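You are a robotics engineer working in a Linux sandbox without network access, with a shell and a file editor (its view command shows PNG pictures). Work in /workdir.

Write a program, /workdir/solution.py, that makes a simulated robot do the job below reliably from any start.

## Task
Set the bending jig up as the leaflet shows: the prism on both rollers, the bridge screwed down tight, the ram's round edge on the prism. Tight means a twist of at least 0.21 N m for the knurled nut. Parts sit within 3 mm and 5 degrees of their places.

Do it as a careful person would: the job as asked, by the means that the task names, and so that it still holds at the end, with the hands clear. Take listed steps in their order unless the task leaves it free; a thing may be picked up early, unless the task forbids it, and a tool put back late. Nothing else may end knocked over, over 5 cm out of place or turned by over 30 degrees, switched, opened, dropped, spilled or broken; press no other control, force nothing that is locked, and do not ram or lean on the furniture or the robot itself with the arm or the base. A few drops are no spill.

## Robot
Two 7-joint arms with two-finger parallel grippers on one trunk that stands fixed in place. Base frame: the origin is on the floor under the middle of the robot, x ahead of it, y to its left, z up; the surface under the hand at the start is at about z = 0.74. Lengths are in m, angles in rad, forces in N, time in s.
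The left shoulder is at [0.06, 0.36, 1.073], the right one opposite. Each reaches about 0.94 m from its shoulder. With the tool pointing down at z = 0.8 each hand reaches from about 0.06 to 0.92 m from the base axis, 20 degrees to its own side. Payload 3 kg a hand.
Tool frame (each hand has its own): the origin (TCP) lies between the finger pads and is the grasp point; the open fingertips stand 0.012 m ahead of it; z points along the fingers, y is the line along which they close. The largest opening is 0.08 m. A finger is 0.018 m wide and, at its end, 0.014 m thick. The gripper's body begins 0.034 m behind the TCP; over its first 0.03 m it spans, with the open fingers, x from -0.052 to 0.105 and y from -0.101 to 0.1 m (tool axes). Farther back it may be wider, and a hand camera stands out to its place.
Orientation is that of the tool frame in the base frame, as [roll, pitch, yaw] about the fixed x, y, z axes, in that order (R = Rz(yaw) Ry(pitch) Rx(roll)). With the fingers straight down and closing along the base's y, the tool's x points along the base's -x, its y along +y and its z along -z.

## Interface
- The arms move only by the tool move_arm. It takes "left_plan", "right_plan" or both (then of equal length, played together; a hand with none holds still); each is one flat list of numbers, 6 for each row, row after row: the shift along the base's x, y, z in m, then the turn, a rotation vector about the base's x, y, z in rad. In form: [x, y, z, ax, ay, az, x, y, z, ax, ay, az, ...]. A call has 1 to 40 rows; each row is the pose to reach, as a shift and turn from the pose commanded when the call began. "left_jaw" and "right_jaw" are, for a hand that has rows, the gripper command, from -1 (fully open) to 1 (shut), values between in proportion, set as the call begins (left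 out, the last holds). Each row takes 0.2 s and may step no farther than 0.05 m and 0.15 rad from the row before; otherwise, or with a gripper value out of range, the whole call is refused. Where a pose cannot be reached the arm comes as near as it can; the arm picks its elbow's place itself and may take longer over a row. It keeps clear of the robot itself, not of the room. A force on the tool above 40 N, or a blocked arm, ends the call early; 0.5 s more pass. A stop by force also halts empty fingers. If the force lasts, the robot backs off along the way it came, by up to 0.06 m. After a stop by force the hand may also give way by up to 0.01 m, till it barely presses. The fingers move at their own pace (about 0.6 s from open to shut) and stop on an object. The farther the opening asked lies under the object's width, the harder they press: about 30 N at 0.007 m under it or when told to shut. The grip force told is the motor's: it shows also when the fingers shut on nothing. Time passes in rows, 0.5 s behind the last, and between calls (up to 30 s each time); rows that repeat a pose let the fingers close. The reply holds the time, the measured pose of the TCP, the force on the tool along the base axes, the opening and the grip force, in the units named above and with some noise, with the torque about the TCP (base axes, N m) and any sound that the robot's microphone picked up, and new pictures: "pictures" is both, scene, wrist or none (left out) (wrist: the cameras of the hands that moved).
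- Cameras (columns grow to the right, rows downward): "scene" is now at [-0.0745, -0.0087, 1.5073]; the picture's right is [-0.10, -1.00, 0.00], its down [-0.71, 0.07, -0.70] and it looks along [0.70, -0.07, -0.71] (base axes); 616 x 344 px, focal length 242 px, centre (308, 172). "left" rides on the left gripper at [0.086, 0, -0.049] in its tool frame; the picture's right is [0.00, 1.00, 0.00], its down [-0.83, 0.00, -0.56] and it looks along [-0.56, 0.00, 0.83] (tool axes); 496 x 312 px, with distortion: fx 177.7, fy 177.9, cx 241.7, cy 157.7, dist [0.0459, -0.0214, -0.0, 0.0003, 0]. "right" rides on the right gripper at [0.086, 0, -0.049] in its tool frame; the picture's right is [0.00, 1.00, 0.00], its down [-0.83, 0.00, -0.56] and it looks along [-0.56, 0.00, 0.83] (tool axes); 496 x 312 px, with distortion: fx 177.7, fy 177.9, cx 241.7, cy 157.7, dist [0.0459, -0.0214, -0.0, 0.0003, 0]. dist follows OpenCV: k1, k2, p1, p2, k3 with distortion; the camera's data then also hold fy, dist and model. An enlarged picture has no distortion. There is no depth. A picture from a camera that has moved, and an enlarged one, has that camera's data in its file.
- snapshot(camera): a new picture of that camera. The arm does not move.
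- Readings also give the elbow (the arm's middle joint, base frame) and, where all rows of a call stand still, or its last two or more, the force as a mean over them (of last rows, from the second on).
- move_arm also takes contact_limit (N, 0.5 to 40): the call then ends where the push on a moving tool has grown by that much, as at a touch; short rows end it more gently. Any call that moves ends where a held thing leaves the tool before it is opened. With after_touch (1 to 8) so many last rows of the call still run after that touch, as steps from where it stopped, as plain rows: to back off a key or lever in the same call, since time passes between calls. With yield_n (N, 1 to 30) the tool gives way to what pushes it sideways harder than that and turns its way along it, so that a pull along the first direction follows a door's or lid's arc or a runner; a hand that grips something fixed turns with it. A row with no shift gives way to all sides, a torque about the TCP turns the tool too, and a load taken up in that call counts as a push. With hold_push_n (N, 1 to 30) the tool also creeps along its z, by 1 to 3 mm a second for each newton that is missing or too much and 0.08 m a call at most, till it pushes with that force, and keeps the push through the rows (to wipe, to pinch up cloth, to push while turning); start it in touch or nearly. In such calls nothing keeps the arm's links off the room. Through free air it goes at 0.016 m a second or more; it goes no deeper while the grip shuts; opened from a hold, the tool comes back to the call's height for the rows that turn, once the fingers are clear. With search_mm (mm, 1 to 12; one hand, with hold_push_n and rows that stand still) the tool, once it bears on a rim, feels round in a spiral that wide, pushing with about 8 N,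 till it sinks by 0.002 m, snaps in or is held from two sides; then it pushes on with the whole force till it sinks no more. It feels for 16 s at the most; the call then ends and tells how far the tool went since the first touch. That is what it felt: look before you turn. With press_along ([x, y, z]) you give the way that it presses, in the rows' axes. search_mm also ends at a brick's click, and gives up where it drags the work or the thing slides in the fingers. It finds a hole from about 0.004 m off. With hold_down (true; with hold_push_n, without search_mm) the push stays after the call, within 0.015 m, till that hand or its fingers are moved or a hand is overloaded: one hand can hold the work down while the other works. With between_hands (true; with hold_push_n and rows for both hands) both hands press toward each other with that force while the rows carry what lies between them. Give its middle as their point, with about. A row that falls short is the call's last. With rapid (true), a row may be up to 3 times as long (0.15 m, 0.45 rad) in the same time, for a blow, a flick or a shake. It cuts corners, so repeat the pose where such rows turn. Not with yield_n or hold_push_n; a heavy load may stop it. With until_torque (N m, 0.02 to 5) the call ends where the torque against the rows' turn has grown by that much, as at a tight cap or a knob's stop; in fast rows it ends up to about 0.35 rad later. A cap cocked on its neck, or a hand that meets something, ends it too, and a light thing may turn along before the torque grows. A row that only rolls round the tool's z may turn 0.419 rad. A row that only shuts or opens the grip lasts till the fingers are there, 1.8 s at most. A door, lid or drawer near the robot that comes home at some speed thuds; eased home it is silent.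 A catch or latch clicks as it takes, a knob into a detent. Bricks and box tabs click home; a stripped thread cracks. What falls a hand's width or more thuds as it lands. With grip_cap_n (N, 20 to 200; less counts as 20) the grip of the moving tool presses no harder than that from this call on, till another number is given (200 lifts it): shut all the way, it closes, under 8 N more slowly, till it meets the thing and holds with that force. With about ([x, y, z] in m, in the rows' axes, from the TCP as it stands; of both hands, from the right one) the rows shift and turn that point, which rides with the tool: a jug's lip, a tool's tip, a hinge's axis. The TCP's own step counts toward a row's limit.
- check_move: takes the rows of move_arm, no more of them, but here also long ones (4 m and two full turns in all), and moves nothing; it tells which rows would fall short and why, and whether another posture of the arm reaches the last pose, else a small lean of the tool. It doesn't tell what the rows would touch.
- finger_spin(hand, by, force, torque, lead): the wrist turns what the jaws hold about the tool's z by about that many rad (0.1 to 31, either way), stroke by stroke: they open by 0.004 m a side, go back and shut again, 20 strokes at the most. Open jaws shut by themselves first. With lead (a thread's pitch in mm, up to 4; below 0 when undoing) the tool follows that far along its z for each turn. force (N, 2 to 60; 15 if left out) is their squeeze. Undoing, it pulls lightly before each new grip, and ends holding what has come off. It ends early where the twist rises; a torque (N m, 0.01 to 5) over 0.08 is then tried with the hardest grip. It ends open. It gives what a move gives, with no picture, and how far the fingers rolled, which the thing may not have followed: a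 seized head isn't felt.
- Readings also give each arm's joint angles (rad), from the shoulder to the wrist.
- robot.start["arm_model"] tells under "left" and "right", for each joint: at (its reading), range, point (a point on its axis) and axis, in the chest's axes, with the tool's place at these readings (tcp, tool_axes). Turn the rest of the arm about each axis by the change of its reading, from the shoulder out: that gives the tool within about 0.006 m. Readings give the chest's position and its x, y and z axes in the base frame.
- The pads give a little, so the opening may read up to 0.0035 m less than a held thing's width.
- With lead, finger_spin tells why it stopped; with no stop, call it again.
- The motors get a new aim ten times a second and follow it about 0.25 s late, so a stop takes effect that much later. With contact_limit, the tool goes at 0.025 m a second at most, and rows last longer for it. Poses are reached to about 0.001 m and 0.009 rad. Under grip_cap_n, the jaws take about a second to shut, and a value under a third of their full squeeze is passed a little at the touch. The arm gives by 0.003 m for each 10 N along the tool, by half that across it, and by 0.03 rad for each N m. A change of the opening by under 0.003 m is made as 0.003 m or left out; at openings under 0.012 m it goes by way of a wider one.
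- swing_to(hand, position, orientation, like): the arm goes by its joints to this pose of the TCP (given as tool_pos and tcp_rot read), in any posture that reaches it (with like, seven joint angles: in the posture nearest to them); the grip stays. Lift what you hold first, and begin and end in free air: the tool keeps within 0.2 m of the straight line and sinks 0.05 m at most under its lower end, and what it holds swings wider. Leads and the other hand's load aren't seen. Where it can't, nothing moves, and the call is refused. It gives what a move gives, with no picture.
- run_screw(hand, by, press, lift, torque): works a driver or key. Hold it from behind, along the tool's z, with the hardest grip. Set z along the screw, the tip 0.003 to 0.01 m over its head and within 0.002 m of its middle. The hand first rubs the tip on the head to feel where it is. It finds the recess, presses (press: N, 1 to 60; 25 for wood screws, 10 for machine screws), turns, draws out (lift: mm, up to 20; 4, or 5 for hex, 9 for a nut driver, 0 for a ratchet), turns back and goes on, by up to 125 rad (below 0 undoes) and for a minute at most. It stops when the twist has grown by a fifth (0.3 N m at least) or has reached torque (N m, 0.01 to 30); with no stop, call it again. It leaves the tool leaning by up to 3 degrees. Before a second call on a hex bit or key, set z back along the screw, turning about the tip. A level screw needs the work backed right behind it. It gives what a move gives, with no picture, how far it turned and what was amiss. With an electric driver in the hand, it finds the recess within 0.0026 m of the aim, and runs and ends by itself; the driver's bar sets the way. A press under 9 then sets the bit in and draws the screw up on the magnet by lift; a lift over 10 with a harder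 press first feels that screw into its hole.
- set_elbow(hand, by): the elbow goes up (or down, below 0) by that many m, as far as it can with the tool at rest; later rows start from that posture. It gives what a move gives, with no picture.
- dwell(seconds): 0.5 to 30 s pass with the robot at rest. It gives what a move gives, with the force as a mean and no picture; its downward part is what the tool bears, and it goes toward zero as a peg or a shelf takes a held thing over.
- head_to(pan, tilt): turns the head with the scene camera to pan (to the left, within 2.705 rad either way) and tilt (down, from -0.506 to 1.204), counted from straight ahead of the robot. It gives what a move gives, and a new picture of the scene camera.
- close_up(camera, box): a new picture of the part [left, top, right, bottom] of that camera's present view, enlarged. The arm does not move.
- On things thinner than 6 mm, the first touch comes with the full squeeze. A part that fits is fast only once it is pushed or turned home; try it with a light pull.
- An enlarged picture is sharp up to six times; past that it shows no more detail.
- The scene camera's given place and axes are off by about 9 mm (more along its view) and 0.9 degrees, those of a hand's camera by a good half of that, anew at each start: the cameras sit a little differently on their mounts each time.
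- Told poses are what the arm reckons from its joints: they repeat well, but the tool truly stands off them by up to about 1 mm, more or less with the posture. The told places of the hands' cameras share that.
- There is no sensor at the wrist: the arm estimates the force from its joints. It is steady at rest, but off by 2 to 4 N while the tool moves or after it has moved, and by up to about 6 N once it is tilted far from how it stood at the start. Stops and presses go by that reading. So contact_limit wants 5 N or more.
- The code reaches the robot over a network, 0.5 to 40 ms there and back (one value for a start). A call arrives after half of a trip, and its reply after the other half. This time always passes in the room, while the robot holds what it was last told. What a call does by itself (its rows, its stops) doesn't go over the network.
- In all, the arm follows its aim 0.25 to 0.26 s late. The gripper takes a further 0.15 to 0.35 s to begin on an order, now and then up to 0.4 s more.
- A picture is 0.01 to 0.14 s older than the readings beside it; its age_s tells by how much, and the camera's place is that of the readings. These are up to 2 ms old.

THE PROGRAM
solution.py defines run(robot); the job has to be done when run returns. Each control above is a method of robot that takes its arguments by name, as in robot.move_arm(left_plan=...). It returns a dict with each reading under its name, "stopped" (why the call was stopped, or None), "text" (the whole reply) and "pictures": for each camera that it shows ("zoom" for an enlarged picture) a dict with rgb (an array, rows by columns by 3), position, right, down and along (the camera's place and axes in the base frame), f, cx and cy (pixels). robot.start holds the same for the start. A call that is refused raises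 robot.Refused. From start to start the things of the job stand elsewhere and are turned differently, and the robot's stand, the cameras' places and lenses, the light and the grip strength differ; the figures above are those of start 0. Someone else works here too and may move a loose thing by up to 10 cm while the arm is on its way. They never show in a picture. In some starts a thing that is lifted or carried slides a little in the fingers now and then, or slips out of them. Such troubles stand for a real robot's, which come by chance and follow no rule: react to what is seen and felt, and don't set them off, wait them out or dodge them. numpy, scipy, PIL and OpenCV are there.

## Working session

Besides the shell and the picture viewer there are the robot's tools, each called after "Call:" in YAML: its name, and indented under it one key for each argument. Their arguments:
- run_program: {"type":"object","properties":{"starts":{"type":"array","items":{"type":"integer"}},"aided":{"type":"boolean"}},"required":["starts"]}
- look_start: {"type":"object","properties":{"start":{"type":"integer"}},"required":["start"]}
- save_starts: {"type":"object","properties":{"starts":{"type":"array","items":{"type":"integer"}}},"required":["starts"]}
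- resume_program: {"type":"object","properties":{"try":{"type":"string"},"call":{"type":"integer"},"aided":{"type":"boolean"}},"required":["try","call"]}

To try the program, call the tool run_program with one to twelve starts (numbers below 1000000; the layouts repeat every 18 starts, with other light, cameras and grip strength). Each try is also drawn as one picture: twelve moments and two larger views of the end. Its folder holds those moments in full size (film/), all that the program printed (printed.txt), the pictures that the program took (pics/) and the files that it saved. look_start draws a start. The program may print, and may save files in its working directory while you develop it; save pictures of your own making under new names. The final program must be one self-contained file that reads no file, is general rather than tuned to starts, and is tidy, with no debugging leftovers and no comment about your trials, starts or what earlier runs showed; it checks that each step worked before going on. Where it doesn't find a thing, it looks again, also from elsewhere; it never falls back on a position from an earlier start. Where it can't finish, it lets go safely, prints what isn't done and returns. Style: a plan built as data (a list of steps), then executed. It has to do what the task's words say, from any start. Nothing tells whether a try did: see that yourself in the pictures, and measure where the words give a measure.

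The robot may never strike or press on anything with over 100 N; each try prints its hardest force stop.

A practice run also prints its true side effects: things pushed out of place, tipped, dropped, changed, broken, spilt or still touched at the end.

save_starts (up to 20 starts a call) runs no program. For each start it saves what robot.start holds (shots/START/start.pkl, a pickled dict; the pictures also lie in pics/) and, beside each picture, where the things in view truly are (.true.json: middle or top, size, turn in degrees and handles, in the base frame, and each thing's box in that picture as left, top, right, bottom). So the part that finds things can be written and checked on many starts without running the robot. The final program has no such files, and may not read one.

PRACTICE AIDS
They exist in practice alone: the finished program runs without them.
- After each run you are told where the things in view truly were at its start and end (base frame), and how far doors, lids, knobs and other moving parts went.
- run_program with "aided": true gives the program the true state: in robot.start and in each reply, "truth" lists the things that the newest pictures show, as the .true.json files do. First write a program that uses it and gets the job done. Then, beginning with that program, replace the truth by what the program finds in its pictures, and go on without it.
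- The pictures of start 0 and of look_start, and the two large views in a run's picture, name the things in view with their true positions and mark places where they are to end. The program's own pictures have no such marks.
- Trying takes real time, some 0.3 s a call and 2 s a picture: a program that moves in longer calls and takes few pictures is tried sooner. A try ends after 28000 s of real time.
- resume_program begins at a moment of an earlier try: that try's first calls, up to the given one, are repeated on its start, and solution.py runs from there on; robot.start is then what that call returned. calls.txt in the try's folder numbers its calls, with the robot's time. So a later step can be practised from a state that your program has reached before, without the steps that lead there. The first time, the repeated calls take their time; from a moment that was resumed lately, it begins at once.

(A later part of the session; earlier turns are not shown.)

```bash
cd /workdir; cat src/g_job.py; cat tmp/trace.py tmp/logwrap.py
```

```text
# ---------------------------------------------------------------- doing the job

TOUCH = 8.0


def sweep(arm, q, start, centre, way):
    """Poses of the open hand round a nut, as far as the arm can turn it one way."""
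    poses, hand = [], hand_parts(NUT_OPENING)
    for angle in way * np.arange(0.135, 5.0, 0.135):
        pose = frame(centre) @ turn(Z, angle) @ frame(-centre) @ start
        last, q = q, arm.room.follow(arm.chain, q, [pose])
        if q is None or arm.chain.span(pose) > LONGEST or arm.room.clearance(pose, hand, most=0.002) < 0.001:
            break
        if arm.chain.slack(q)[6] < min(0.3, arm.chain.slack(last)[6]):
            break
        poses.append(pose)
    return poses


def nut_pose(centre, yaw, pitch):
    return tool_pose(centre, yaw, -pitch * Y) @ shift(z=-HANDLING["nut"].back)


def choose_stance(arms, centre):
    """The arm, and the turn and pitch of its hand, for long strokes on a nut."""
    options = []
    for arm, pitch in itertools.product(arms, deg([0, 5, 10, 15, 20])):
        yaws = deg(np.arange(-180, 180, 30))
        costs = awkwardness(arm, np.array([nut_pose(centre, yaw, pitch) for yaw in yaws]))
        for k in np.argsort(costs)[:3]:
            pose = nut_pose(centre, yaws[k], pitch)
            q = arrives(arm, arm.q, arm.pose, pose, 0.035, hand_parts(NUT_OPENING)) if np.isfinite(costs[k]) else None
            if q is not None:
                rows = sum(len(sweep(arm, q, pose, centre, way)) for way in (-1, 1))
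                parked = apart(arm.pose, arm.rest)[0] < 0.02
                options += [(costs[k] + 400 / rows + 10 * parked, arm, yaws[k], pitch)] if rows > 5 else []
                break
    if not options:
        raise Trouble("no hand has room to turn the nut")
    return min(options, key=lambda option: option[0])[1:]


NUT_OPENING = 0.038


class Job(Lookout):
    def goals(self, kind, seat):
        return self.room.jig.pose @ shift(z=HANDLING[kind].release) @ seat @ HANDLING[kind].alike

    def put(self, kind, seat):
        """Takes a part from where it lies and puts it on its seat in the jig."""
        arm = self.fetch(kind, seat)
        self.insert(arm, seat)
        part = self.let_go(arm, seat)
        if not self.inspect(arm, part):
            self.room.swap(part, part.at(part.pose))
            raise Trouble(f"the {kind} doesn't sit right")

    def grip_for(self, parts, seat):
        kind = parts[0].kind
        return choose_grip(self.arms, parts, self.goals(kind, seat), HANDLING[kind].rise)

    def make_room(self, seats):
        """Moves out the parts that will be hard to take where they lie, once the jig is partly built."""
        room = self.room
        for n, (kind, seat) in enumerate(seats):
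            for _ in range(10):
                things, gone = room.things, {earlier for earlier, _ in seats[:n]} - {kind}
                room.things = [t for t in things if t.kind not in gone] + [Seated(k, room.jig, s) for k, s in seats[:n]]
                awkward = [part for part in room.loose(kind) if not self.grip_for([part], seat)]
                room.things = things
                if not awkward or not self.bring_out(awkward[0]):
                    break

    def bring_out(self, part):
        """Makes one move to get a part to where it's easier to take: a closer look, a lift or a slide."""
        if not part.views and self.study(part):
            return True
        grip = choose_grip(self.arms, [part], free_poses(self.room, part), 0.05, rough=True)
        grip = grip or choose_slide(self.arms, part)
        if grip and self.hover(grip):
            if not grip.width:
                self.slide(grip)
            elif self.take(grip):
                self.set_down(grip.arm)
        return bool(grip)

    def fetch(self, kind, seat):
        """Takes a part in a grip that can put it on its seat; gives the arm that holds it."""
        for _ in range(14):
            parts = self.room.loose(kind)
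            if not parts:
                raise Trouble(f"no {kind} is in sight")
            grip = self.grip_for(parts, seat)
            if grip and self.hover(grip) and self.take(grip):
                return grip.arm
            if not grip and not any(self.bring_out(part) for part in parts):
                break
        raise Trouble(f"the {kind} can't be taken where it lies")

    def hover(self, grip):
        """Goes over a part and looks; tells whether the grip still suits it."""
        self.use(grip.arm)
        grip.arm.travel(shift(z=HOVER) @ grip.grasp, grip.opening)
        meant = grip.grasp
        self.locate(grip.arm, grip.part)
        distance, angle = apart(meant, grip.grasp)
        return distance < 0.006 and angle < deg(6) and open_above(grip)

    def take(self, grip):
        """Comes down on a part and lifts it, if it still lies there; tells whether it did."""
        arm, part = grip.arm, grip.part
        arm.go(shift(z=HOVER) @ grip.grasp)
        arm.go(grip.grasp, 0.005, contact_limit=TOUCH)
        meant, view = grip.grasp, arm.look(part.hull)
        there = self.measure(part, view, [part]) and apart(meant, grip.grasp)[0] < 0.004
        if not there or apart(view.tool, grip.grasp)[0] > 0.0045:
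            arm.go(shift(z=HOVER) @ meant, 0.015)
            return False
        arm.go(raised(grip.grasp, view.tool[2, 3] + 0.001 * bool(arm.stop)), 0.002, view.tool, contact_limit=TOUCH)
        arm.jaws(0)
        if not -0.0045 < arm.gap - grip.width < 0.003:
            arm.jaws(grip.opening)
            arm.go(shift(z=HOVER) @ meant, 0.015)
            return False
        self.room.things.remove(part)
        arm.load, arm.width = part.at(inv(grip.pose)), grip.width
        if not arm.go(shift(z=HOVER) @ meant, 0.01):
            raise Trouble(f"the {part.kind} didn't come up ({arm.stop})")
        self.measure_load(arm, arm.look(apply(arm.pose, arm.load.hull)))
        return True

    def slide(self, grip):
        """Bears on a part's top with shut fingers and draws it along the table."""
        arm, part = grip.arm, grip.part
        way = frame((grip.goal - part.pose)[:3, 3] * (1, 1, 0))
        arm.go(shift(z=HOVER) @ grip.grasp)
        arm.go(shift(z=-0.008) @ grip.grasp, 0.004, contact_limit=TOUCH)
        if arm.stop and apart(arm.pose, grip.grasp)[0] < 0.008:
            arm.go(way @ arm.wanted, 0.005, hold_push_n=12, press_along=[0, 0, -1])
            part.pose, part.views = frame((arm.pose - grip.grasp)[:3, 3] * (1, 1, 0)) @ part.pose, []
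        arm.go(shift(z=HOVER) @ frame(arm.pose[:3, 3], grip.grasp[:3, :3]), 0.01)
        self.locate(arm, part)

    def carry(self, arm, goals, rise):
        """Brings the load over the best of the goals; gives that goal's number."""
        for _, k in placings(arm, arm.load, arm.width, goals, least=-0.002):
            end = goals[k] @ inv(arm.load.pose)
            if arrives(arm, arm.q, arm.pose, end, rise, hand_parts(arm.gap, arm.load)) is not None:
                arm.travel(shift(z=rise) @ end)
                return k
        raise Trouble(f"the {arm.load.kind} can't be put down the way it lies in the hand")

    def aim(self, arm, seat):
        """Sets the load just over its seat, by the camera; gives the tool's pose for the seat."""
        handling = HANDLING[arm.load.kind]
        k, whole = self.carry(arm, self.goals(arm.load.kind, seat), handling.rise), arm.look()
        for _ in range(5):
            goal = self.goals(arm.load.kind, seat)[k]
            view = arm.look(np.vstack([apply(arm.pose, arm.load.hull), arm.load.at(goal).hull]))
            self.measure_load(arm, view)
            self.measure_jig(arm, [view, whole])
            end = self.goals(arm.load.kind, seat)[k] @ inv(arm.load.pose)
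            over = shift(z=handling.entry - handling.release) @ end
            distance, angle = apart(view.tool, over)
            if angle > deg(8) or np.linalg.norm((view.tool - over)[:2, 3]) > 0.008:
                arm.go(shift(z=0.02) @ arm.pose, 0.01)
                k, whole = self.carry(arm, self.goals(arm.load.kind, seat), handling.rise), arm.look()
                continue
            if not arm.go(over, 0.004, view.tool, contact_limit=TOUCH):
                arm.go(shift(z=0.012) @ arm.pose)
            elif distance < 0.001 and angle < deg(1):
                return end
        raise Trouble(f"the {arm.load.kind} doesn't come to rest over its seat")

    def insert(self, arm, seat):
        """Lowers the load till it bears on its seat."""
        handling = HANDLING[arm.load.kind]
        for offset in ((0, 0), (1, 0), (-1, 0), (0, 1), (0, -1)):
            end = self.aim(arm, seat)
            over = shift(*0.001 * np.array(offset)) @ arm.wanted
            arm.go(over)
            arm.go(shift(z=handling.release - handling.entry - handling.press) @ over, 0.002, contact_limit=TOUCH)
            if not arm.holds:
                raise Trouble(f"the {arm.load.kind} left the hand")
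            if arm.pose[2, 3] - end[2, 3] < 0.003:
                return
            arm.go(shift(z=0.012) @ over, 0.005)
        raise Trouble(f"the {arm.load.kind} doesn't go in")

    def let_go(self, arm, seat=None):
        """Opens the hand and lifts it clear; gives the part, which is known to lie there now."""
        part, arm.load = arm.load.at(arm.pose @ arm.load.pose), None
        if seat is not None:
            part = Seated(part.kind, self.room.jig, shift(z=HANDLING[part.kind].rest) @ seat)
        self.room.things.append(part)
        arm.move([arm.pose], arm.width + 0.008)
        arm.jaws(arm.width + 0.008)
        if not arm.go(shift(z=0.05) @ arm.wanted, 0.005, contact_limit=15):
            raise Trouble(f"the {arm.hand} hand didn't come clear of the {part.kind}")
        return part

    def set_down(self, arm):
        """Lays the load on a free spot of the table."""
        goals = free_poses(self.room, arm.load.at(arm.pose @ arm.load.pose))
        goal = goals[self.carry(arm, goals, 0.05)]
        arm.go(shift(z=-0.055) @ arm.wanted, 0.004, contact_limit=TOUCH)
        self.let_go(arm).pose = goal

    def tighten(self, kind, seat):
        """Screws a nut down, stroke by stroke, till it bears on the bridge and holds against the pads' whole twist."""
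        nut = self.room.seated(kind)[-1]
        hold = seat[:3, 3] + 0.0115 * Z
        arm, yaw, pitch = choose_stance(self.arms, apply(self.room.jig.pose, hold))
        self.use(arm)
        arm.travel(shift(z=0.035) @ nut_pose(apply(arm.jig, hold), yaw, pitch), NUT_OPENING)
        self.measure_jig(arm, [arm.look(), arm.look(nut.hull)])
        centre = apply(self.room.jig.pose, hold)
        pose = nut_pose(centre, yaw, pitch)
        arm.go(shift(z=0.035) @ pose)
        if not arm.go(pose, 0.005, contact_limit=TOUCH):
            raise Trouble("the hand didn't come down round the nut")
        turned, stops, stride = 0.0, 0, 1 if pitch else 3
        while turned < 70 and stops < 3:
            back = sweep(arm, arm.q, pose, centre, 1)
            arm.move([pose] + back[::-stride][::-1])
            pose = ([pose] + back)[-1]
            stroke = sweep(arm, arm.q, pose, centre, -1)
            arm.jaws(0)
            if not stroke or abs(arm.gap - 0.027) > 0.004:
                raise Trouble("the nut isn't between the pads")
            free = arm.move(stroke[::-1 if stops else -stride][::-1], until_torque=0.25)
            k = int(np.argmin([apart(arm.pose, T)[1] for T in stroke]))
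            turned += 0.135 * (k + 1)
            stops = 0 if free else stops + 1 if k < 6 or not stops else 1
            if not free:
                k = min(k + 9, len(stroke) - 1)
                arm.move(stroke[max(k - 9, 0):k + 1])
            pose = stroke[k]
            arm.move([pose], NUT_OPENING)
            arm.jaws(NUT_OPENING)
        arm.go(shift(z=0.04) @ pose, 0.005, contact_limit=15)
        loose, nut.seat = nut.seat, seat
        if stops < 3 or not self.inspect(arm, nut):
            nut.seat = loose
            raise Trouble("the nut isn't down tight")

    def clear_away(self):
        """Empties the hands and takes them off the table."""
        for arm in self.arms:
            if arm.load and arm.holds:
                arm.go(shift(z=0.03) @ arm.pose, 0.005, contact_limit=20)
                with contextlib.suppress(Trouble):
                    self.set_down(arm)
            if arm.load and arm.holds:
                arm.go(raised(arm.pose, LEVEL), 0.004, contact_limit=TOUCH)
                self.let_go(arm)
            arm.load = None
            if arm.gap < 0.03:
                arm.jaws(arm.gap + 0.01)
            if arm.pose[2, 3] < LEVEL + 0.2:
                arm.go(raised(arm.pose, LEVEL + 0.2), 0.01, contact_limit=15)
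        self.use(None)

    def recover(self):
        """Clears the table of the hands, and finds the loose things anew."""
        self.clear_away()
        if all(arm.jig is not None for arm in self.arms):
            self.survey(list(COUNTS)[2:])

    def attempt(self, step):
        """Does a step, and after a mishap looks round and does it anew; tells whether it came off."""
        for again in range(5):
            try:
                if again:
                    self.recover()
                step.action(self, *step.details)
                return True
            except Exception as trouble:
                print(f"{step.name}: {trouble}")
        return False


class Step(NamedTuple):
    name: str
    action: object
    details: tuple = ()
    needed: bool = True


SEATS = {
    "right roller": ("roller", shift(SPAN_X, 0, ROLLER_Z)),
    "left roller": ("roller", shift(-SPAN_X, 0, ROLLER_Z)),
    "prism": ("prism", shift(z=PRISM_Z)),
    "bridge": ("bridge", shift(z=BRIDGE_Z)),
    "far nut": ("nut", shift(0, POST_Y, NUT_Z)),
    "near nut": ("nut", shift(0, -POST_Y, NUT_Z)),
    "ram": ("ram", shift(z=RAM_Z)),
}
PLAN = [
    Step("find the things", Job.find_things),
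    Step("bring the parts within reach", Job.make_room, (list(SEATS.values()),), needed=False),
    Step("lay the right roller in its saddle", Job.put, SEATS["right roller"]),
    Step("lay the left roller in its saddle", Job.put, SEATS["left roller"]),
    Step("lay the prism on the rollers", Job.put, SEATS["prism"]),
    Step("set the bridge on the posts", Job.put, SEATS["bridge"]),
    Step("set a nut on the far post", Job.put, SEATS["far nut"]),
    Step("screw the far nut tight", Job.tighten, SEATS["far nut"]),
    Step("set a nut on the near post", Job.put, SEATS["near nut"]),
    Step("screw the near nut tight", Job.tighten, SEATS["near nut"]),
    Step("stand the ram on the prism", Job.put, SEATS["ram"]),
    Step("take the hands clear", Job.clear_away),
]


def run(robot):
    job = Job(robot)
    for n, step in enumerate(PLAN):
        if not job.attempt(step) and step.needed:
            job.attempt(Step("let go and take the hands clear", Job.clear_away))
            print("Not done:", "; ".join(later.name for later in PLAN[n:]))
            return
    print("The jig is set up.")
def _pv(T): return np.round(np.r_[T[:3,3]*1000,np.degrees(rotvec(T))],1).tolist()
def _ds(T):
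    y,l=yaw_and_lean(T); return '%s yaw %.0f lean %.0f'%(np.round(T[:3,3]*1000,1).tolist(),np.degrees(y),np.degrees(np.linalg.norm(l)))
SPY=[None]; DEPTH=[0]
_print=print
def print(*a): _log(*a); _print(' '.join(map(str,a))[:110])
def _p(*a): _log('%4d %4.0f'%(SPY[0].n,SPY[0].clock),' '*DEPTH[0]+' '.join(str(x) for x in a))
def _err(t):
    tr=[x for x in (SPY[0].truth or []) if KINDS.get(x['name'])==t.kind]
    if not tr and t.kind in('jig','leaflet'): tr=[x for x in (SPY[0].start.get('truth') or []) if KINDS.get(x['name'])==t.kind]
    if not tr: return ''
    u=min(tr,key=lambda x:np.linalg.norm(np.array(x['centre'])-t.middle))
    return 'err %s tilt %s'%(np.round((t.middle-u['centre'])*1000,1).tolist(),u['tilt'])
def _th(t): return '%s %s yaw %.0f tilt %.0f %s'%(t.kind,np.round(t.middle*1000,1).tolist(),np.degrees(heading(t.pose[:,0])),np.degrees(angle_between(t.pose[:3,2],Z)),_err(t))
def _wrap(cls,name,after=None,before=None):
    f=getattr(cls,name) if cls else globals()[name]
    def w(*a,**k):
        old=SPY[0].tag; SPY[0].tag=name
        if before: _p(name,'>',before(*a,**k))
        DEPTH[0]+=1; t0=time.process_time()
        try: r=f(*a,**k)
        finally: DEPTH[0]-=1; SPY[0].tag=old
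        if after:
            s=after(r,*a,**k)
            if s is not None: _p(name,s,'(cpu %.0f)'%(time.process_time()-t0) if time.process_time()-t0>8 else '')
        return r
    if cls: setattr(cls,name,w)
    else: globals()[name]=w
LAST=[None]
def _ref(r,*a,**k): LAST[0]=np.round(r,2).tolist()
_wrap(None,'refine',_ref)
_wrap(None,'calibrate',lambda r,v,j,*a:'%s mount %s jig %s'%(np.round(r,2),_pv(v[0].mount.pose),_th(j)))
_wrap(None,'choose_grip',lambda r,*a,**k:r and '%s %s > %s op %.0f %s'%(r.arm.hand,_ds(r.grasp),_ds(r.goal@r.pose),r.opening*1000,k) or 'NONE')
_wrap(None,'choose_stance',lambda r,*a:'%s %s'%(r[0].hand,np.degrees(r[1:]).round()))
_wrap(None,'misfit',lambda r,t,p:'%.1f mm %.1f deg %s sup %s'%(r[0]*1000,np.degrees(r[1]),np.round((t.middle-t.at(p).middle)*1000,1),LAST[0]))
_wrap(Lookout,'survey',lambda r,s,k:'\n      '.join(['']+[_th(t) for t in s.room.things if t.kind in k and t.seat is None]))
_wrap(Lookout,'measure',lambda r,s,p,v,gs:'%s %s %s'%(r,np.round([Edges(w,p,.001,s.room.besides(p)+w.hand).support() for w in (p.views if r else [v])],2).tolist(),_th(p))); _wrap(Lookout,'study',lambda *a:'done',lambda *a:''); _wrap(Job,'slide',lambda *a:'done',lambda *a:'')
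_wrap(None,'choose_slide',lambda r,*a,**k:r and '%s %s by %s'%(r.arm.hand,_ds(r.grasp),np.round((r.goal-r.part.pose)[:3,3],3)) or 'NONE')
_wrap(Lookout,'measure_load',lambda r,s,a,v:'%s %s %s'%(LAST[0],_pv(a.load.pose),_err(a.load.at(v.tool@a.load.pose))))
_wrap(Lookout,'measure_jig',lambda r,s,a,v:'%s d %s %s tool %s'%(LAST[0],_pv(inv(a.jig)@s.room.jig.pose),_err(s.room.jig),_ds(v[0].tool)))
_wrap(Lookout,'inspect',lambda r,*a:r)
_wrap(Job,'hover',lambda r,*a:r); _wrap(Job,'take',lambda r,s,g:'%s gap %.1f'%(r,g.arm.gap*1000))
_wrap(Job,'aim',lambda r,*a:_ds(r)); _wrap(Job,'insert',lambda r,s,a,seat:'%s F %s'%(_ds(a.pose),a.force))
_wrap(Job,'recover',lambda *a:'done',lambda *a:''); _wrap(Job,'set_down',lambda *a:'done',lambda *a:''); _wrap(Arm,'relax',lambda r,a:a.q)
_wrap(Arm,'move',lambda r,a,p,*x,**k:None if r and 'hold_push_n' not in k else '%s %s rows %d at %s short %.1f mm %.2f F %s T %s q %s'%(r,k,len(p),_ds(a.pose),apart(a.pose,p[-1])[0]*1000,apart(a.pose,p[-1])[1],a.force,a.torque,a.q.round(2)))
for _i,_s in enumerate(PLAN):
    def _mk(s):
        def f(job,*a):
            _p('=====',s.name)
            try: pickle.dump([(t.kind,t.pose,t.seat) for t in job.room.things]+[[(x.camera.mount.pose,x.jig) for x in job.arms]],open('state_%03d.pkl'%SPY[0].n,'wb'))
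            except Exception as e: print(e)
            try: return s.action(job,*a)
            except Exception as e:
                if not isinstance(e,Trouble): _log(traceback.format_exc())
                raise
        return f
    PLAN[_i]=_s._replace(action=_mk(_s))
_run=run
def run(robot):
    SPY[0]=Spy(robot)
    try: _run(SPY[0])
    except Exception: print(traceback.format_exc())


import pickle, time, traceback
def _log(*a):
    with open('trace.txt','a') as h: h.write(' '.join(map(str,a))+'\n')
class Spy:
    """Development wrapper: logs pictures, readings and truth."""
    def __init__(s,robot):
        s._r=robot; s.start=robot.start; s.Refused=robot.Refused; s.log=[]; s.truth=robot.start.get('truth'); s.n=0; s.tag=''; s.clock=0
        pickle.dump(robot.start,open('start.pkl','wb'))
    def __getattr__(s,name):
        def call(**kw):
            r=getattr(s._r,name)(**kw); s.n+=1; s.clock=r.get('clock',s.clock)
            pics=r.get('pictures') or {}
            if pics:
                s.truth=r.get('truth')
                e=dict(n=s.n,cam=kw.get('camera'),tag=s.tag,pic=list(pics.values())[0],truth=s.truth,reply={k:v for k,v in r.items() if k not in('pictures','text','truth')})
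                pickle.dump(e,open('pics.pkl','ab'))
            if r.get('stopped'): _log('   [%d t=%.0f] STOP'%(s.n,s.clock),r['stopped'][:90])
            if r.get('heard'): _log('   [%d t=%.0f] HEARD'%(s.n,s.clock),r['heard'])
            return r
        return call
KINDS={'support roller':'roller','concrete prism':'prism','blue bridge':'bridge','loading ram':'ram','knurled nut':'nut','parts board':'board','wooden holder':'holder','bending jig base':'jig','leaflet':'leaflet'}
def true_thing(t):
    k=KINDS[t['name']]; yaw=deg(t['yaw']); c=np.array(t['centre'])
    R=rot(Z*yaw)
    if k=='ram': R=R@rot(Y*deg(t['tilt']))
    if k=='roller': R=rot(Z*(yaw+np.pi/2))@rot(Z*np.pi/2)
    if k=='roller': R=rot(Z*yaw)
    mid=SHAPES[k].bounds.mean(axis=0)
    if k=='board': mid=np.array([0,0,0.01])
    return Thing(k,SHAPES[k],frame(c-R@mid,R))
```

```bash
cd /workdir; cat tmp/s2.py tmp/s1.py tmp/rp.py tmp/data.py tmp/ed.py tmp/odd.sh tmp/pv.py; ls runs
```

```text
# hand calibration against truth
from rp import *
import time
def cases():
    for d in sorted(glob.glob('/workdir/runs/01[7-9]_start*')+glob.glob('/workdir/runs/0[2-9]*_start*')):
        if os.path.exists(d+'/start.pkl') and pickle.load(open(d+'/start.pkl','rb')).get('truth'): yield d
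def evaluate(d):
    st=pickle.load(open(d+'/start.pkl','rb')); L=[]
    with open(d+'/pics.pkl','rb') as h:
        while True:
            e=pickle.load(h); L.append(e)
            if e['n']>24: break
    seen={}
    for tr in [st['truth']]+[e['truth'] for e in L if e['n']<20 and e['truth']]:
        for t in tr: seen[(t['name'],tuple(np.round(t['centre'],2)))]=t
    tr=[g.true_thing(t) for t in seen.values()]; out=[]; R=type('R',(),dict(start=st))
    for hand in g.HANDS:
        cam=g.Camera(R,hand); views=[]
        for e in [e for e in L if e['cam']==hand and e['n']<19][:3]:
            v=g.View(e['pic'],cam.mount); v.tool=v.told@g.inv(g.CAMERA); v.hand=[p.at(v.tool) for p in g.hand_parts(0.08)[1:]]; views.append(v)
        true=[t for t in tr if t.kind=='jig'][0]; true.pose=g.raised(true.pose,g.LEVEL); jig=true.at(g.shift(0.012,-0.008)@true.pose)
        s=g.calibrate(views,jig,[t for t in tr if t.kind=='leaflet'],False); errs=[]
        for t in tr:
            if t.kind in('nut','roller','bridge'):
                near=[v for v in views if v.inside(v.project(t.hull)).all() and t.distance(v.pose[None,:3,3])<0.33]; u=t.at(t.pose)
                if len(near)>1 and min(g.refine(u,near,[x for x in tr if x is not t],(.003,.003,.003,0,0,.05),3))>0.6: errs.append(u.middle-t.middle)
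        out.append((np.mean(s),(jig.place-true.place)*1000,np.array(errs).reshape(-1,3)*1000,pv(cam.mount.pose)))
    return d,out
if __name__=='__main__':
    from multiprocessing import Pool
    with Pool(2) as p: res=p.map(evaluate,list(cases()))
    O=[o for d,out in res for o in out]
    print('sup',np.mean([o[0] for o in O]).round(3),'jig rms',np.sqrt(np.mean([o[1]**2 for o in O],axis=0)).round(2),'max',np.abs([o[1] for o in O]).max(axis=0).round(1),'parts rms',np.sqrt((np.vstack([o[2] for o in O])**2).mean(axis=0)).round(2),'max',np.abs(np.vstack([o[2] for o in O])).max(axis=0).round(1),'mount sd',np.std([o[3] for o in O],axis=0).round(2))
    if len(sys.argv)>1:
        for d,out in res: print(d[-12:],*['%.2f %s %s |'%(o[0],o[1][:2].round(1),o[3].round(1).tolist()) for o in out])
# scene calibration against truth on all saved overviews
from rp import *
import time
from scipy.optimize import least_squares
def cases():
    for d in sorted(glob.glob('/workdir/runs/01[4-9]_start*')+glob.glob('/workdir/runs/0[2-9]*_start*')):
        if not os.path.exists(d+'/start.pkl'): continue
        st=pickle.load(open(d+'/start.pkl','rb'))
        if not st.get('truth'): continue
        with open(d+'/pics.pkl','rb') as h:
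            while True:
                e=pickle.load(h)
                if e['cam']=='scene' and e['pic']['f']>300: break
        yield d,st,e
def evaluate(d,st,e):
    R=type('R',(),dict(start=st)); cam=g.Camera(R,'scene'); v=g.View(e['pic'],cam.mount)
    tr=[g.true_thing(t) for t in (e.get('truth') or st['truth'])]
    J=[t for t in tr if t.kind=='jig'] or [t for t in map(g.true_thing,st['truth']) if t.kind=='jig']
    jig=J[0]; jig.pose=g.raised(jig.pose,g.LEVEL)
    t0=time.process_time(); s=g.calibrate([v],jig,[],True); dt=time.process_time()-t0
    errs=[]
    for t in tr:
        if t.kind in('prism','bridge','nut','holder','board'):
            f=g.search(v,t.kind,[u for u in tr if u is not t and u.kind!='leaflet'],g.around(t.middle,0.09))
            f=[u for m,u in f if np.linalg.norm(u.middle-t.middle)<0.04]
            if f: errs.append(np.linalg.norm((f[0].middle-t.middle)[:2])*1000)
    return '%s sup %.2f mount %s errs %s cpu %.1f'%(d[-12:],s[0],pv(cam.mount.pose).round(1).tolist(),np.round(errs).astype(int).tolist(),dt)
if __name__=='__main__':
    from multiprocessing import Pool
    C=list(cases())
    with Pool(2) as p:
        for l in p.starmap(evaluate,C): print(l)
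# helpers to rebuild views/state from a traced run
from data import *
class Run:
    def __init__(s,name):
        s.d=glob.glob('/workdir/runs/'+name+'*')[0]; s.L={e['n']:e for e in rd(s.d+'/pics.pkl')}; s.start=pickle.load(open(s.d+'/start.pkl','rb'))
        R=type('R',(),dict(start=s.start)); s.job=g.Job(R)
    def state(s,n):
        f=[f for f in sorted(glob.glob(s.d+'/state_*.pkl')) if int(f[-7:-4])<n][-1]; S=pickle.load(open(f,'rb')); room=s.job.room; room.things=[]
        for k,p,seat in S[:-1]:
            room.things.append(g.Thing(k,g.SHAPES[k],p) if seat is None else g.Seated(k,room.things[0],seat))
        room.jig=room.things[0] if room.things else None
        for a,(m,j) in zip(s.job.arms,S[-1]): a.camera.mount.pose=m; a.jig=j
        return room
    def view(s,n,gap=None):
        e=s.L[n]
        if e['cam']=='scene': return g.View(e['pic'],s.job.scene.mount)
        a=s.job.arms[g.HANDS.index(e['cam'])]; v=g.View(e['pic'],a.camera.mount); v.tool=v.told@g.inv(g.CAMERA); v.arm=a
        v.hand=[p.at(v.tool) for p in g.hand_parts(gap or 0.08)[1:]]; return v
def show(ims,cols=2,w=744):
    ims=[cv2.resize(i,(w,int(w*0.629)),interpolation=cv2.INTER_AREA) for i in ims]
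    while len(ims)%cols: ims.append(ims[0]*0)
    cv2.imwrite('/workdir/tmp/m.png',(np.vstack([np.hstack(ims[i:i+cols]) for i in range(0,len(ims),cols)]))[:,:,::-1])
def ov(v,things,screens=(),text=''):
    im=cv2.resize(v.rgb,None,fx=2,fy=2,interpolation=cv2.INTER_CUBIC)
    for t in things:
        e=g.Edges(v,t,0.001,list(screens)+v.hand,spacing=5)
        if not len(e.points): continue
        w=max(1.2,0.0005/e.scale); wh,wt=e.nearest(e.offsets(),w); ok=(wt>0)&(np.abs(wh)<w)
        for p,o in zip(e.pixels,ok):
            q=(p+.5)*2-.5; cv2.circle(im,(int(q[0]*16),int(q[1]*16)),24,(0,255,0) if o else (255,0,0),-1,cv2.LINE_AA,4)
    cv2.putText(im,str(text),(5,25),0,0.8,(255,255,0),2); return im
def T6(v): v=np.array(v,float); return g.frame(v[:3]/1000,g.rot(np.radians(v[3:])))
import pickle,sys,glob,os
sys.path.insert(0,'/workdir'); sys.path.insert(0,'/workdir/tmp')
import numpy as np, cv2
from dev import *
def rd(f):
    out=[]
    with open(f,'rb') as h:
        while True:
            try: out.append(pickle.load(h))
            except EOFError: return out
G=load(*sorted(glob.glob('/workdir/src/[a-y]_*.py')),'/workdir/tmp/logwrap.py')
g=type('g',(),G)
RUNS=sorted(glob.glob('/workdir/runs/01[56]_start*'))
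SURVEYS=sorted(glob.glob('/workdir/runs/014_start*'))
def get(d):
    st=pickle.load(open(d+'/start.pkl','rb')); L=rd(d+'/pics.pkl')
    things=[G['true_thing'](t) for t in st['truth']]
    return st,L,things
def pv(T): return np.round(np.r_[T[:3,3]*1000,np.degrees(G['rotvec'](T))],2)
def sub(f,a,b,n=1):
    s=open(f).read(); assert s.count(a)>=1,(f,a); open(f,'w').write(s.replace(a,b) if n==0 else s.replace(a,b,n))
A,B,C,D,E,F,G=['/workdir/src/'+x for x in('a_geom.py','b_models.py','c_find.py','d_arm.py','e_choose.py','f_look.py','g_job.py')]
# odd.sh RUNPREFIX : the irregular lines of traced runs
for d in /workdir/runs/$1*; do echo "#### $(basename $d) $(tail -1 $d/trace.txt | cut -c1-100) $(grep -E '^ *[0-9]+ +[0-9]+ ' $d/trace.txt | tail -1 | cut -c1-10)"; grep -nE "^[a-zA-Z]|(hover|take|inspect|measure) False|NONE|rough|relax|HEARD|move False \{\}|cpu|Error|contact_limit': (15|20)" $d/trace.txt | grep -v "jig is set up" | cut -c1-${2:-170}; done
# pv.py RUN n1 n2 ... : montage of program pictures by call number
from data import *
d=glob.glob('/workdir/runs/'+sys.argv[1]+'*')[0]; L={e['n']:e for e in rd(d+'/pics.pkl')}
ims=[]
for n in map(int,sys.argv[2:]):
    n=max(k for k in L if k<=n); im=np.ascontiguousarray(L[n]['pic']['rgb']); im=cv2.resize(im,(744,468),interpolation=cv2.INTER_AREA if im.shape[1]>744 else cv2.INTER_CUBIC)
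    cv2.putText(im,'%d %s %s'%(n,L[n]['cam'],L[n]['tag']),(5,20),0,0.6,(255,0,0),2); ims.append(im)
if len(ims)%2 and len(ims)>1: ims.append(ims[0]*0)
cv2.imwrite('/workdir/tmp/m.png',(np.vstack([np.hstack(ims[i:i+2]) for i in range(0,len(ims),2)]))[:,:,::-1])
002_start0
003_start0
004_start0
005_start0
006_start10
007_start10
008_start0
008_start1
008_start9
009_start0
009_start9
010_start10
011_start10
012_start10
013_start20
013_start23
013_start30
013_start35
014_start18
014_start19
014_start20
014_start21
014_start22
014_start23
014_start24
014_start25
014_start26
014_start27
014_start30
014_start35
015_start18
015_start23
016_start20
016_start21
016_start22
016_start24
016_start28
016_start29
016_start31
016_start32
016_start33
016_start34
017_start1
017_start9
018_start0
018_start2
018_start6
018_start7
019_start11
019_start12
019_start13
019_start14
019_start15
019_start4
019_start5
019_start6
020_start10
020_start12
020_start15
020_start16
020_start17
020_start19
020_start20
020_start25
020_start27
020_start3
020_start5
020_start8
```

```bash
cd /workdir; sh tmp/odd.sh 020 200
```

```text
#### 020_start10 The jig is set up.  321  591 
18:      roller [645.3, 287.0, 760.7] yaw 76 tilt 0 err [0.3, 0.0, -0.3] tilt 90 (cpu 14)
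104: 123  208 hover True (cpu 8)
138: 209  377 hover False (cpu 8)
#### 020_start12 The jig is set up.  381  693 
18:      roller [568.1, 220.6, 760.7] yaw 81 tilt 0 err [-1.9, -0.4, -0.3] tilt 90 (cpu 11)
30:  24   51 choose_grip NONE 
35:  30   77 choose_grip NONE 
36:  30   77 choose_grip NONE 
44:  37   96  move False {} rows 7 at [805.8, -350.6, 833.4] yaw 30 lean 34 short 7.8 mm 0.01 F [ 0.3 -1.3 -0.3] T [0.13 0.02 0.04] q [-0.52  0.9   0.55  1.74 -0.16  0.12 -0.61] 
85:  90  174 hover False 
122: 140  244 hover False (cpu 8)
125: 143  254 hover False (cpu 8)
128: 146  263 hover False (cpu 8)
131: 149  272 hover False (cpu 8)
134: 152  282 hover False 
167: 239  438 hover False 
170: 242  443 hover False 
173: 245  448 hover False 
176: 248  453 hover False 
179: 251  458 hover False 
182: 254  463 hover False 
218: 348  633  move False {} rows 8 at [826.3, -321.0, 813.4] yaw -94 lean 1 short 12.0 mm 0.01 F [1.3 0.8 0.1] T [-0.03  0.19 -0.01] q [-2.59 -1.25  2.24  1.09  0.95  1.17  1.34] 
219:stand the ram on the prism: the ram didn't come up (stopped in row 7 (right hand): the held thing left the tool; the commanded pose is now the measured one)
243: 374  683  aim [708.1, 37.5, 888.6] yaw -89 lean 85 (cpu 14)
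244: 376  688 insert [708.3, 37.5, 888.8] yaw -89 lean 85 F [ 1.4 -1.7 -3.7] (cpu 14)
#### 020_start15 The jig is set up.  426  861 
18:      roller [732.1, 205.2, 760.7] yaw 104 tilt 0 err [0.1, 0.2, -0.3] tilt 90 (cpu 11)
27:  24   52 choose_grip NONE 
31:  30   85 study done (cpu 16)
33:  30   85 choose_grip NONE 
34:  30   85 choose_grip right [809.3, -45.8, 758.9] yaw 133 lean 8 > [419.1, -39.1, 758.9] yaw 45 lean 8 op 48 {'rough': True} 
54:  53  147 take False gap 29.5 
75:  79  179 hover False 
78:  82  182 hover False 
81:  85  184 hover False 
118: 136  261 hover False 
121: 139  264 hover False 
156: 184  328 hover False 
160: 190  350  measure False [0.0] nut [420.7, -39.8, 747.5] yaw 6 tilt 0 err [-35.3, -73.8, 0.5] tilt 0 
161: 191  353 take False gap 47.9 
164: 194  354 hover False (cpu 8)
239:stand the ram on the prism: the ram can't be put down the way it lies in the hand
#### 020_start16 The jig is set up.  369  666 
18:      roller [580.5, 274.1, 760.7] yaw 69 tilt 0 err [-0.5, 0.1, -0.3] tilt 90 (cpu 13)
106: 123  206 hover False 
109: 126  214 hover False 
144: 219  380 hover False 
199:stand the ram on the prism: the ram doesn't come to rest over its seat
203:   [342 t=619] HEARD thud
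204: 342  619   move False {} rows 33 at [484.1, 23.9, 934.7] yaw 45 lean 1 short 130.0 mm 0.00 F [-0.2  1.1 -0.6] T [-0.06 -0.02 -0.04] q [ 0.6   0.26  0.14  2.11 -0.05  0.79 -0.02] 
#### 020_start17 The jig is set up.  369  694 
18:      roller [577.2, 190.9, 760.7] yaw 88 tilt 0 err [1.2, -0.1, -0.3] tilt 90 (cpu 15)
140: 219  392 hover False 
143: 222  402 hover False 
146: 225  413 hover False 
149: 228  423 hover False 
152: 231  430 hover False 
155: 234  437 hover False 
158: 237  443 hover False 
161: 240  451 hover False 
191: 278  505 insert [556.0, -2.1, 885.6] yaw -60 lean 55 F [-3.3  0.7  0.7] (cpu 13)
#### 020_start19 The jig is set up.  315  568 
18:      roller [657.6, 300.6, 760.7] yaw 89 tilt 0 err [2.6, 1.6, -0.3] tilt 90 (cpu 14)
104: 123  212 hover False 
#### 020_start20 The jig is set up.  390  678 
5:   9   17 calibrate [0.79 0.8  0.76] mount [3.5, 5.0, -10.0, -0.1, 0.4, 0.1] jig jig [658.6, 38.7, 810.0] yaw -90 tilt 0 err [0.6, -1.3, 0.0] tilt 0 (cpu 8)
18:      roller [566.7, 240.4, 760.7] yaw 76 tilt 0 err [-3.3, 1.4, -0.3] tilt 90 (cpu 10)
152: 227  385 hover False 
155: 230  394 hover True (cpu 9)
158: 236  411  move False {} rows 7 at [652.2, 329.4, 809.5] yaw -106 lean 3 short 23.5 mm 0.04 F [-2.2 -0.1 -1.2] T [-0.02 -0.19 -0.09] q [ 0.49  0.58 -0.42  2.07  0.37  0.52 -2.04] 
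159:set a nut on the near post: the nut didn't come up (stopped in row 5 (left hand): the held thing left the tool; the commanded pose is now the measured one)
170: 245  436 hover False 
173: 248  442 hover False 
212: 295  503 insert [615.6, 42.1, 882.9] yaw 45 lean 64 F [ 0.3 -1.6  1.7] (cpu 10)
#### 020_start25 The jig is set up.  331  590 
5:   9   18 calibrate [0.72 0.77 0.75] mount [1.5, 3.8, 3.9, 0.0, -0.3, -0.2] jig jig [657.9, -60.0, 810.0] yaw -90 tilt 0 err [-0.1, -0.0, 0.0] tilt 0 (cpu 8)
18:      roller [687.5, 173.7, 760.7] yaw 98 tilt 0 err [1.5, -0.3, -0.3] tilt 90 (cpu 11)
30:  24   53 choose_grip NONE 
35:  30   77 choose_grip NONE 
36:  30   77 choose_grip right [769.8, -215.4, 755.6] yaw 62 lean 1 > [480.0, -96.7, 755.5] yaw 90 lean 1 op 64 {'rough': True} 
120: 142  248 hover True (cpu 8)
150: 227  405 hover True (cpu 8)
#### 020_start27 The jig is set up.  390  718 
18:      roller [704.2, 343.6, 760.7] yaw 90 tilt 0 err [4.2, 0.6, -0.3] tilt 90 (cpu 14)
39:   [35 t=84] HEARD thud
40:  35   84   move False {} rows 15 at [701.0, 284.0, 890.1] yaw 0 lean 0 short 256.3 mm 0.01 F [-0.8 -0.1 -0.7] T [ 0.   -0.03  0.07] q [ 0.3   0.52 -0.2   1.84  0.13  0.8   0.04] 
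41:lay the right roller in its saddle: the left arm stopped on its way (stopped in row 4 (left hand): the held thing left the tool; the commanded pose is now the measured one)
52:      roller [702.8, 281.7, 760.7] yaw 90 tilt 0 err [2.8, -0.3, -0.3] tilt 90 (cpu 17)
53:  44   91 recover done (cpu 18)
155: 226  407 hover False 
#### 020_start3 The jig is set up.  386  691 
18:      roller [528.1, 283.5, 760.7] yaw 78 tilt 0 err [2.1, 0.5, -0.3] tilt 90 (cpu 13)
75:   [84 t=155] HEARD thud
76:  84  155   move False {} rows 26 at [536.2, -160.7, 940.0] yaw 2 lean 0 short 239.2 mm 1.54 F [-1.7  0.6 -0.1] T [ 0.04 -0.39 -0.16] q [-0.09  0.11  0.49  2.32 -0.08  0.73  0.42] 
77:lay the prism on the rollers: the right arm stopped on its way (stopped in row 8 (right hand): the held thing left the tool; the commanded pose is now the measured one)
86:      nut [529.6, -0.7, 747.5] yaw 0 tilt 0 err [-0.4, 1.3, 0.5] tilt 0 (cpu 13)
87:  92  161 recover done (cpu 13)
93:lay the prism on the rollers: the prism doesn't show in the right hand
106:      nut [529.4, -0.6, 747.5] yaw 0 tilt 0 err [-0.6, 1.4, 0.5] tilt 0 (cpu 14)
107: 115  207 recover done (cpu 14)
179: 256  453 hover False 
219:   [357 t=635] HEARD thud, thud
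220: 357  635   move False {} rows 50 at [490.9, -32.1, 990.5] yaw 11 lean 53 short 174.2 mm 1.82 F [-2.   3.2 -2. ] T [-0.18 -0.04  0.08] q [ 0.02  0.77  0.71  1.39 -0.    1.95  0.6 ] 
221:stand the ram on the prism: the right arm stopped on its way (stopped in row 31 (right hand): the held thing left the tool; the commanded pose is now the measured one)
#### 020_start5 Not done: screw the near nut tight; stand the ram on the prism; take the hands clear  487  895 
18:      roller [779.0, 224.9, 760.7] yaw 84 tilt 0 err [5.0, 0.9, -0.3] tilt 90 (cpu 14)
25:  24   51 choose_grip NONE 
30:  30   78 choose_grip NONE 
31:  30   78 choose_grip NONE 
39:  37   96  move False {} rows 7 at [861.9, -250.2, 833.2] yaw 15 lean 20 short 9.2 mm 0.00 F [-0.1  0.3 -2.2] T [0.04 0.07 0.09] q [-0.03  1.    0.22  1.28 -0.22  0.55 -0.04] 
42:  39   96 choose_grip NONE 
43:  39   96 choose_grip right [851.9, -216.7, 760.0] yaw 98 lean 8 > [467.6, -238.5, 759.9] yaw 15 lean 8 op 52 {'rough': True} 
119: 137  241 hover False 
142: 166  282 hover False (cpu 8)
145: 169  292 hover False 
148: 172  300 hover False 
190:set a nut on the far post: the nut doesn't go in
201:      nut [654.5, 13.0, 747.5] yaw 0 tilt 0 err [0.5, 1.0, 0.5] tilt 0 (cpu 13)
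202: 239  397 recover done (cpu 13)
206: 242  416 hover False 
209: 245  424 hover False 
242: 378  688 hover False 
263: 440  801 move False {} rows 1 at [718.1, -12.5, 878.0] yaw 152 lean 1 short 6.1 mm 0.01 F [-4.4  2.5  7.7] T [-0.05  0.   -0.17] q [ 0.16  0.96  0.54  1.22 -0.49  1.08 -2.9 ] 
265: 443  807 move False {} rows 1 at [701.9, -10.2, 874.1] yaw 80 lean 0 short 6.3 mm 0.01 F [-12.8   3.3   2.1] T [-0.09 -0.22  0.06] q [ 0.74  0.86 -0.31  1.32  0.28  1.01  1.77] 
269: 445  810 move False {} rows 10 at [707.3, -10.6, 884.0] yaw 13 lean 2 short 7.7 mm 1.16 F [-7.7 12.  -3.3] T [ 0.35 -0.06 -0.01] q [ 0.6   0.86 -0.11  1.26  0.08  1.06  0.71] 
270: 446  814 move False {} rows 1 at [714.6, -17.4, 885.3] yaw -55 lean 1 short 8.8 mm 0.03 F [ 0.5  1.  -0.9] T [ 0.02  0.16 -0.21] q [ 0.44  0.87  0.11  1.23 -0.08  1.04 -0.39] 
273: 452  823 move False {} rows 1 at [716.0, -18.0, 879.9] yaw -0 lean 1 short 6.8 mm 0.03 F [0.5 0.2 1.7] T [ 0.16  0.05 -0.08] q [ 0.56  0.88 -0.04  1.23  0.02  1.02  0.51] 
275: 460  840 move False {} rows 1 at [706.1, -18.3, 876.4] yaw 72 lean 0 short 7.4 mm 0.01 F [-3.6 -7.4  4.7] T [-0.03 -0.01 -0.06] q [ 0.71  0.88 -0.26  1.27  0.23  1.03  1.67] 
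276:screw the near nut tight: the nut isn't between the pads
278: 461  841  move False {} rows 1 at [704.8, -12.7, 874.6] yaw 71 lean 1 short 6.0 mm 0.01 F [-4.3 -1.5  0.9] T [ 0.19  0.24 -0.19] q [ 0.7   0.87 -0.26  1.28  0.22  1.03  1.66] 
286:screw the near nut tight: the jig doesn't show where it stood
295:screw the near nut tight: the jig doesn't show where it stood
304:screw the near nut tight: the jig doesn't show where it stood
313:screw the near nut tight: the jig doesn't show where it stood
314:Not done: screw the near nut tight; stand the ram on the prism; take the hands clear
#### 020_start8 Not done: find the things; bring the parts within reach; lay the right roller in its saddle; lay the   20   16 
2:   2    2  relax [-0.707 -0.276 -0.143  2.592 -0.054  0.826 -0.808] 
3:find the things: the left arm has no clear way
5:   4    4  relax [-0.609 -0.281 -0.243  2.59  -0.093  0.827 -0.78 ] 
6:find the things: the left arm has no clear way
8:   6    5  relax [-0.55  -0.286 -0.302  2.59  -0.115  0.829 -0.763] 
9:find the things: the left arm has no clear way
11:   8    7  relax [-0.506 -0.29  -0.346  2.59  -0.133  0.831 -0.749] 
12:find the things: the left arm has no clear way
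14:  10    9  relax [-0.464 -0.295 -0.387  2.588 -0.15   0.833 -0.737] 
15:find the things: the left arm has no clear way
16:  12   10 relax [-0.466 -0.295 -0.387  2.588 -0.148  0.833 -0.737] 
17:let go and take the hands clear: the left arm has no clear way
19:  14   12  relax [-0.466 -0.295 -0.387  2.588 -0.148  0.833 -0.737] 
20:let go and take the hands clear: the left arm has no clear way
22:  16   13  relax [-0.466 -0.295 -0.387  2.588 -0.148  0.833 -0.737] 
23:let go and take the hands clear: the left arm has no clear way
25:  18   15  relax [-0.466 -0.295 -0.387  2.588 -0.148  0.833 -0.737] 
26:let go and take the hands clear: the left arm has no clear way
28:  20   16  relax [-0.466 -0.295 -0.387  2.588 -0.148  0.833 -0.737] 
29:let go and take the hands clear: the left arm has no clear way
30:Not done: find the things; bring the parts within reach; lay the right roller in its saddle; lay the left roller in its saddle; lay the prism on the rollers; set the bridge on the posts; set a nut 
```

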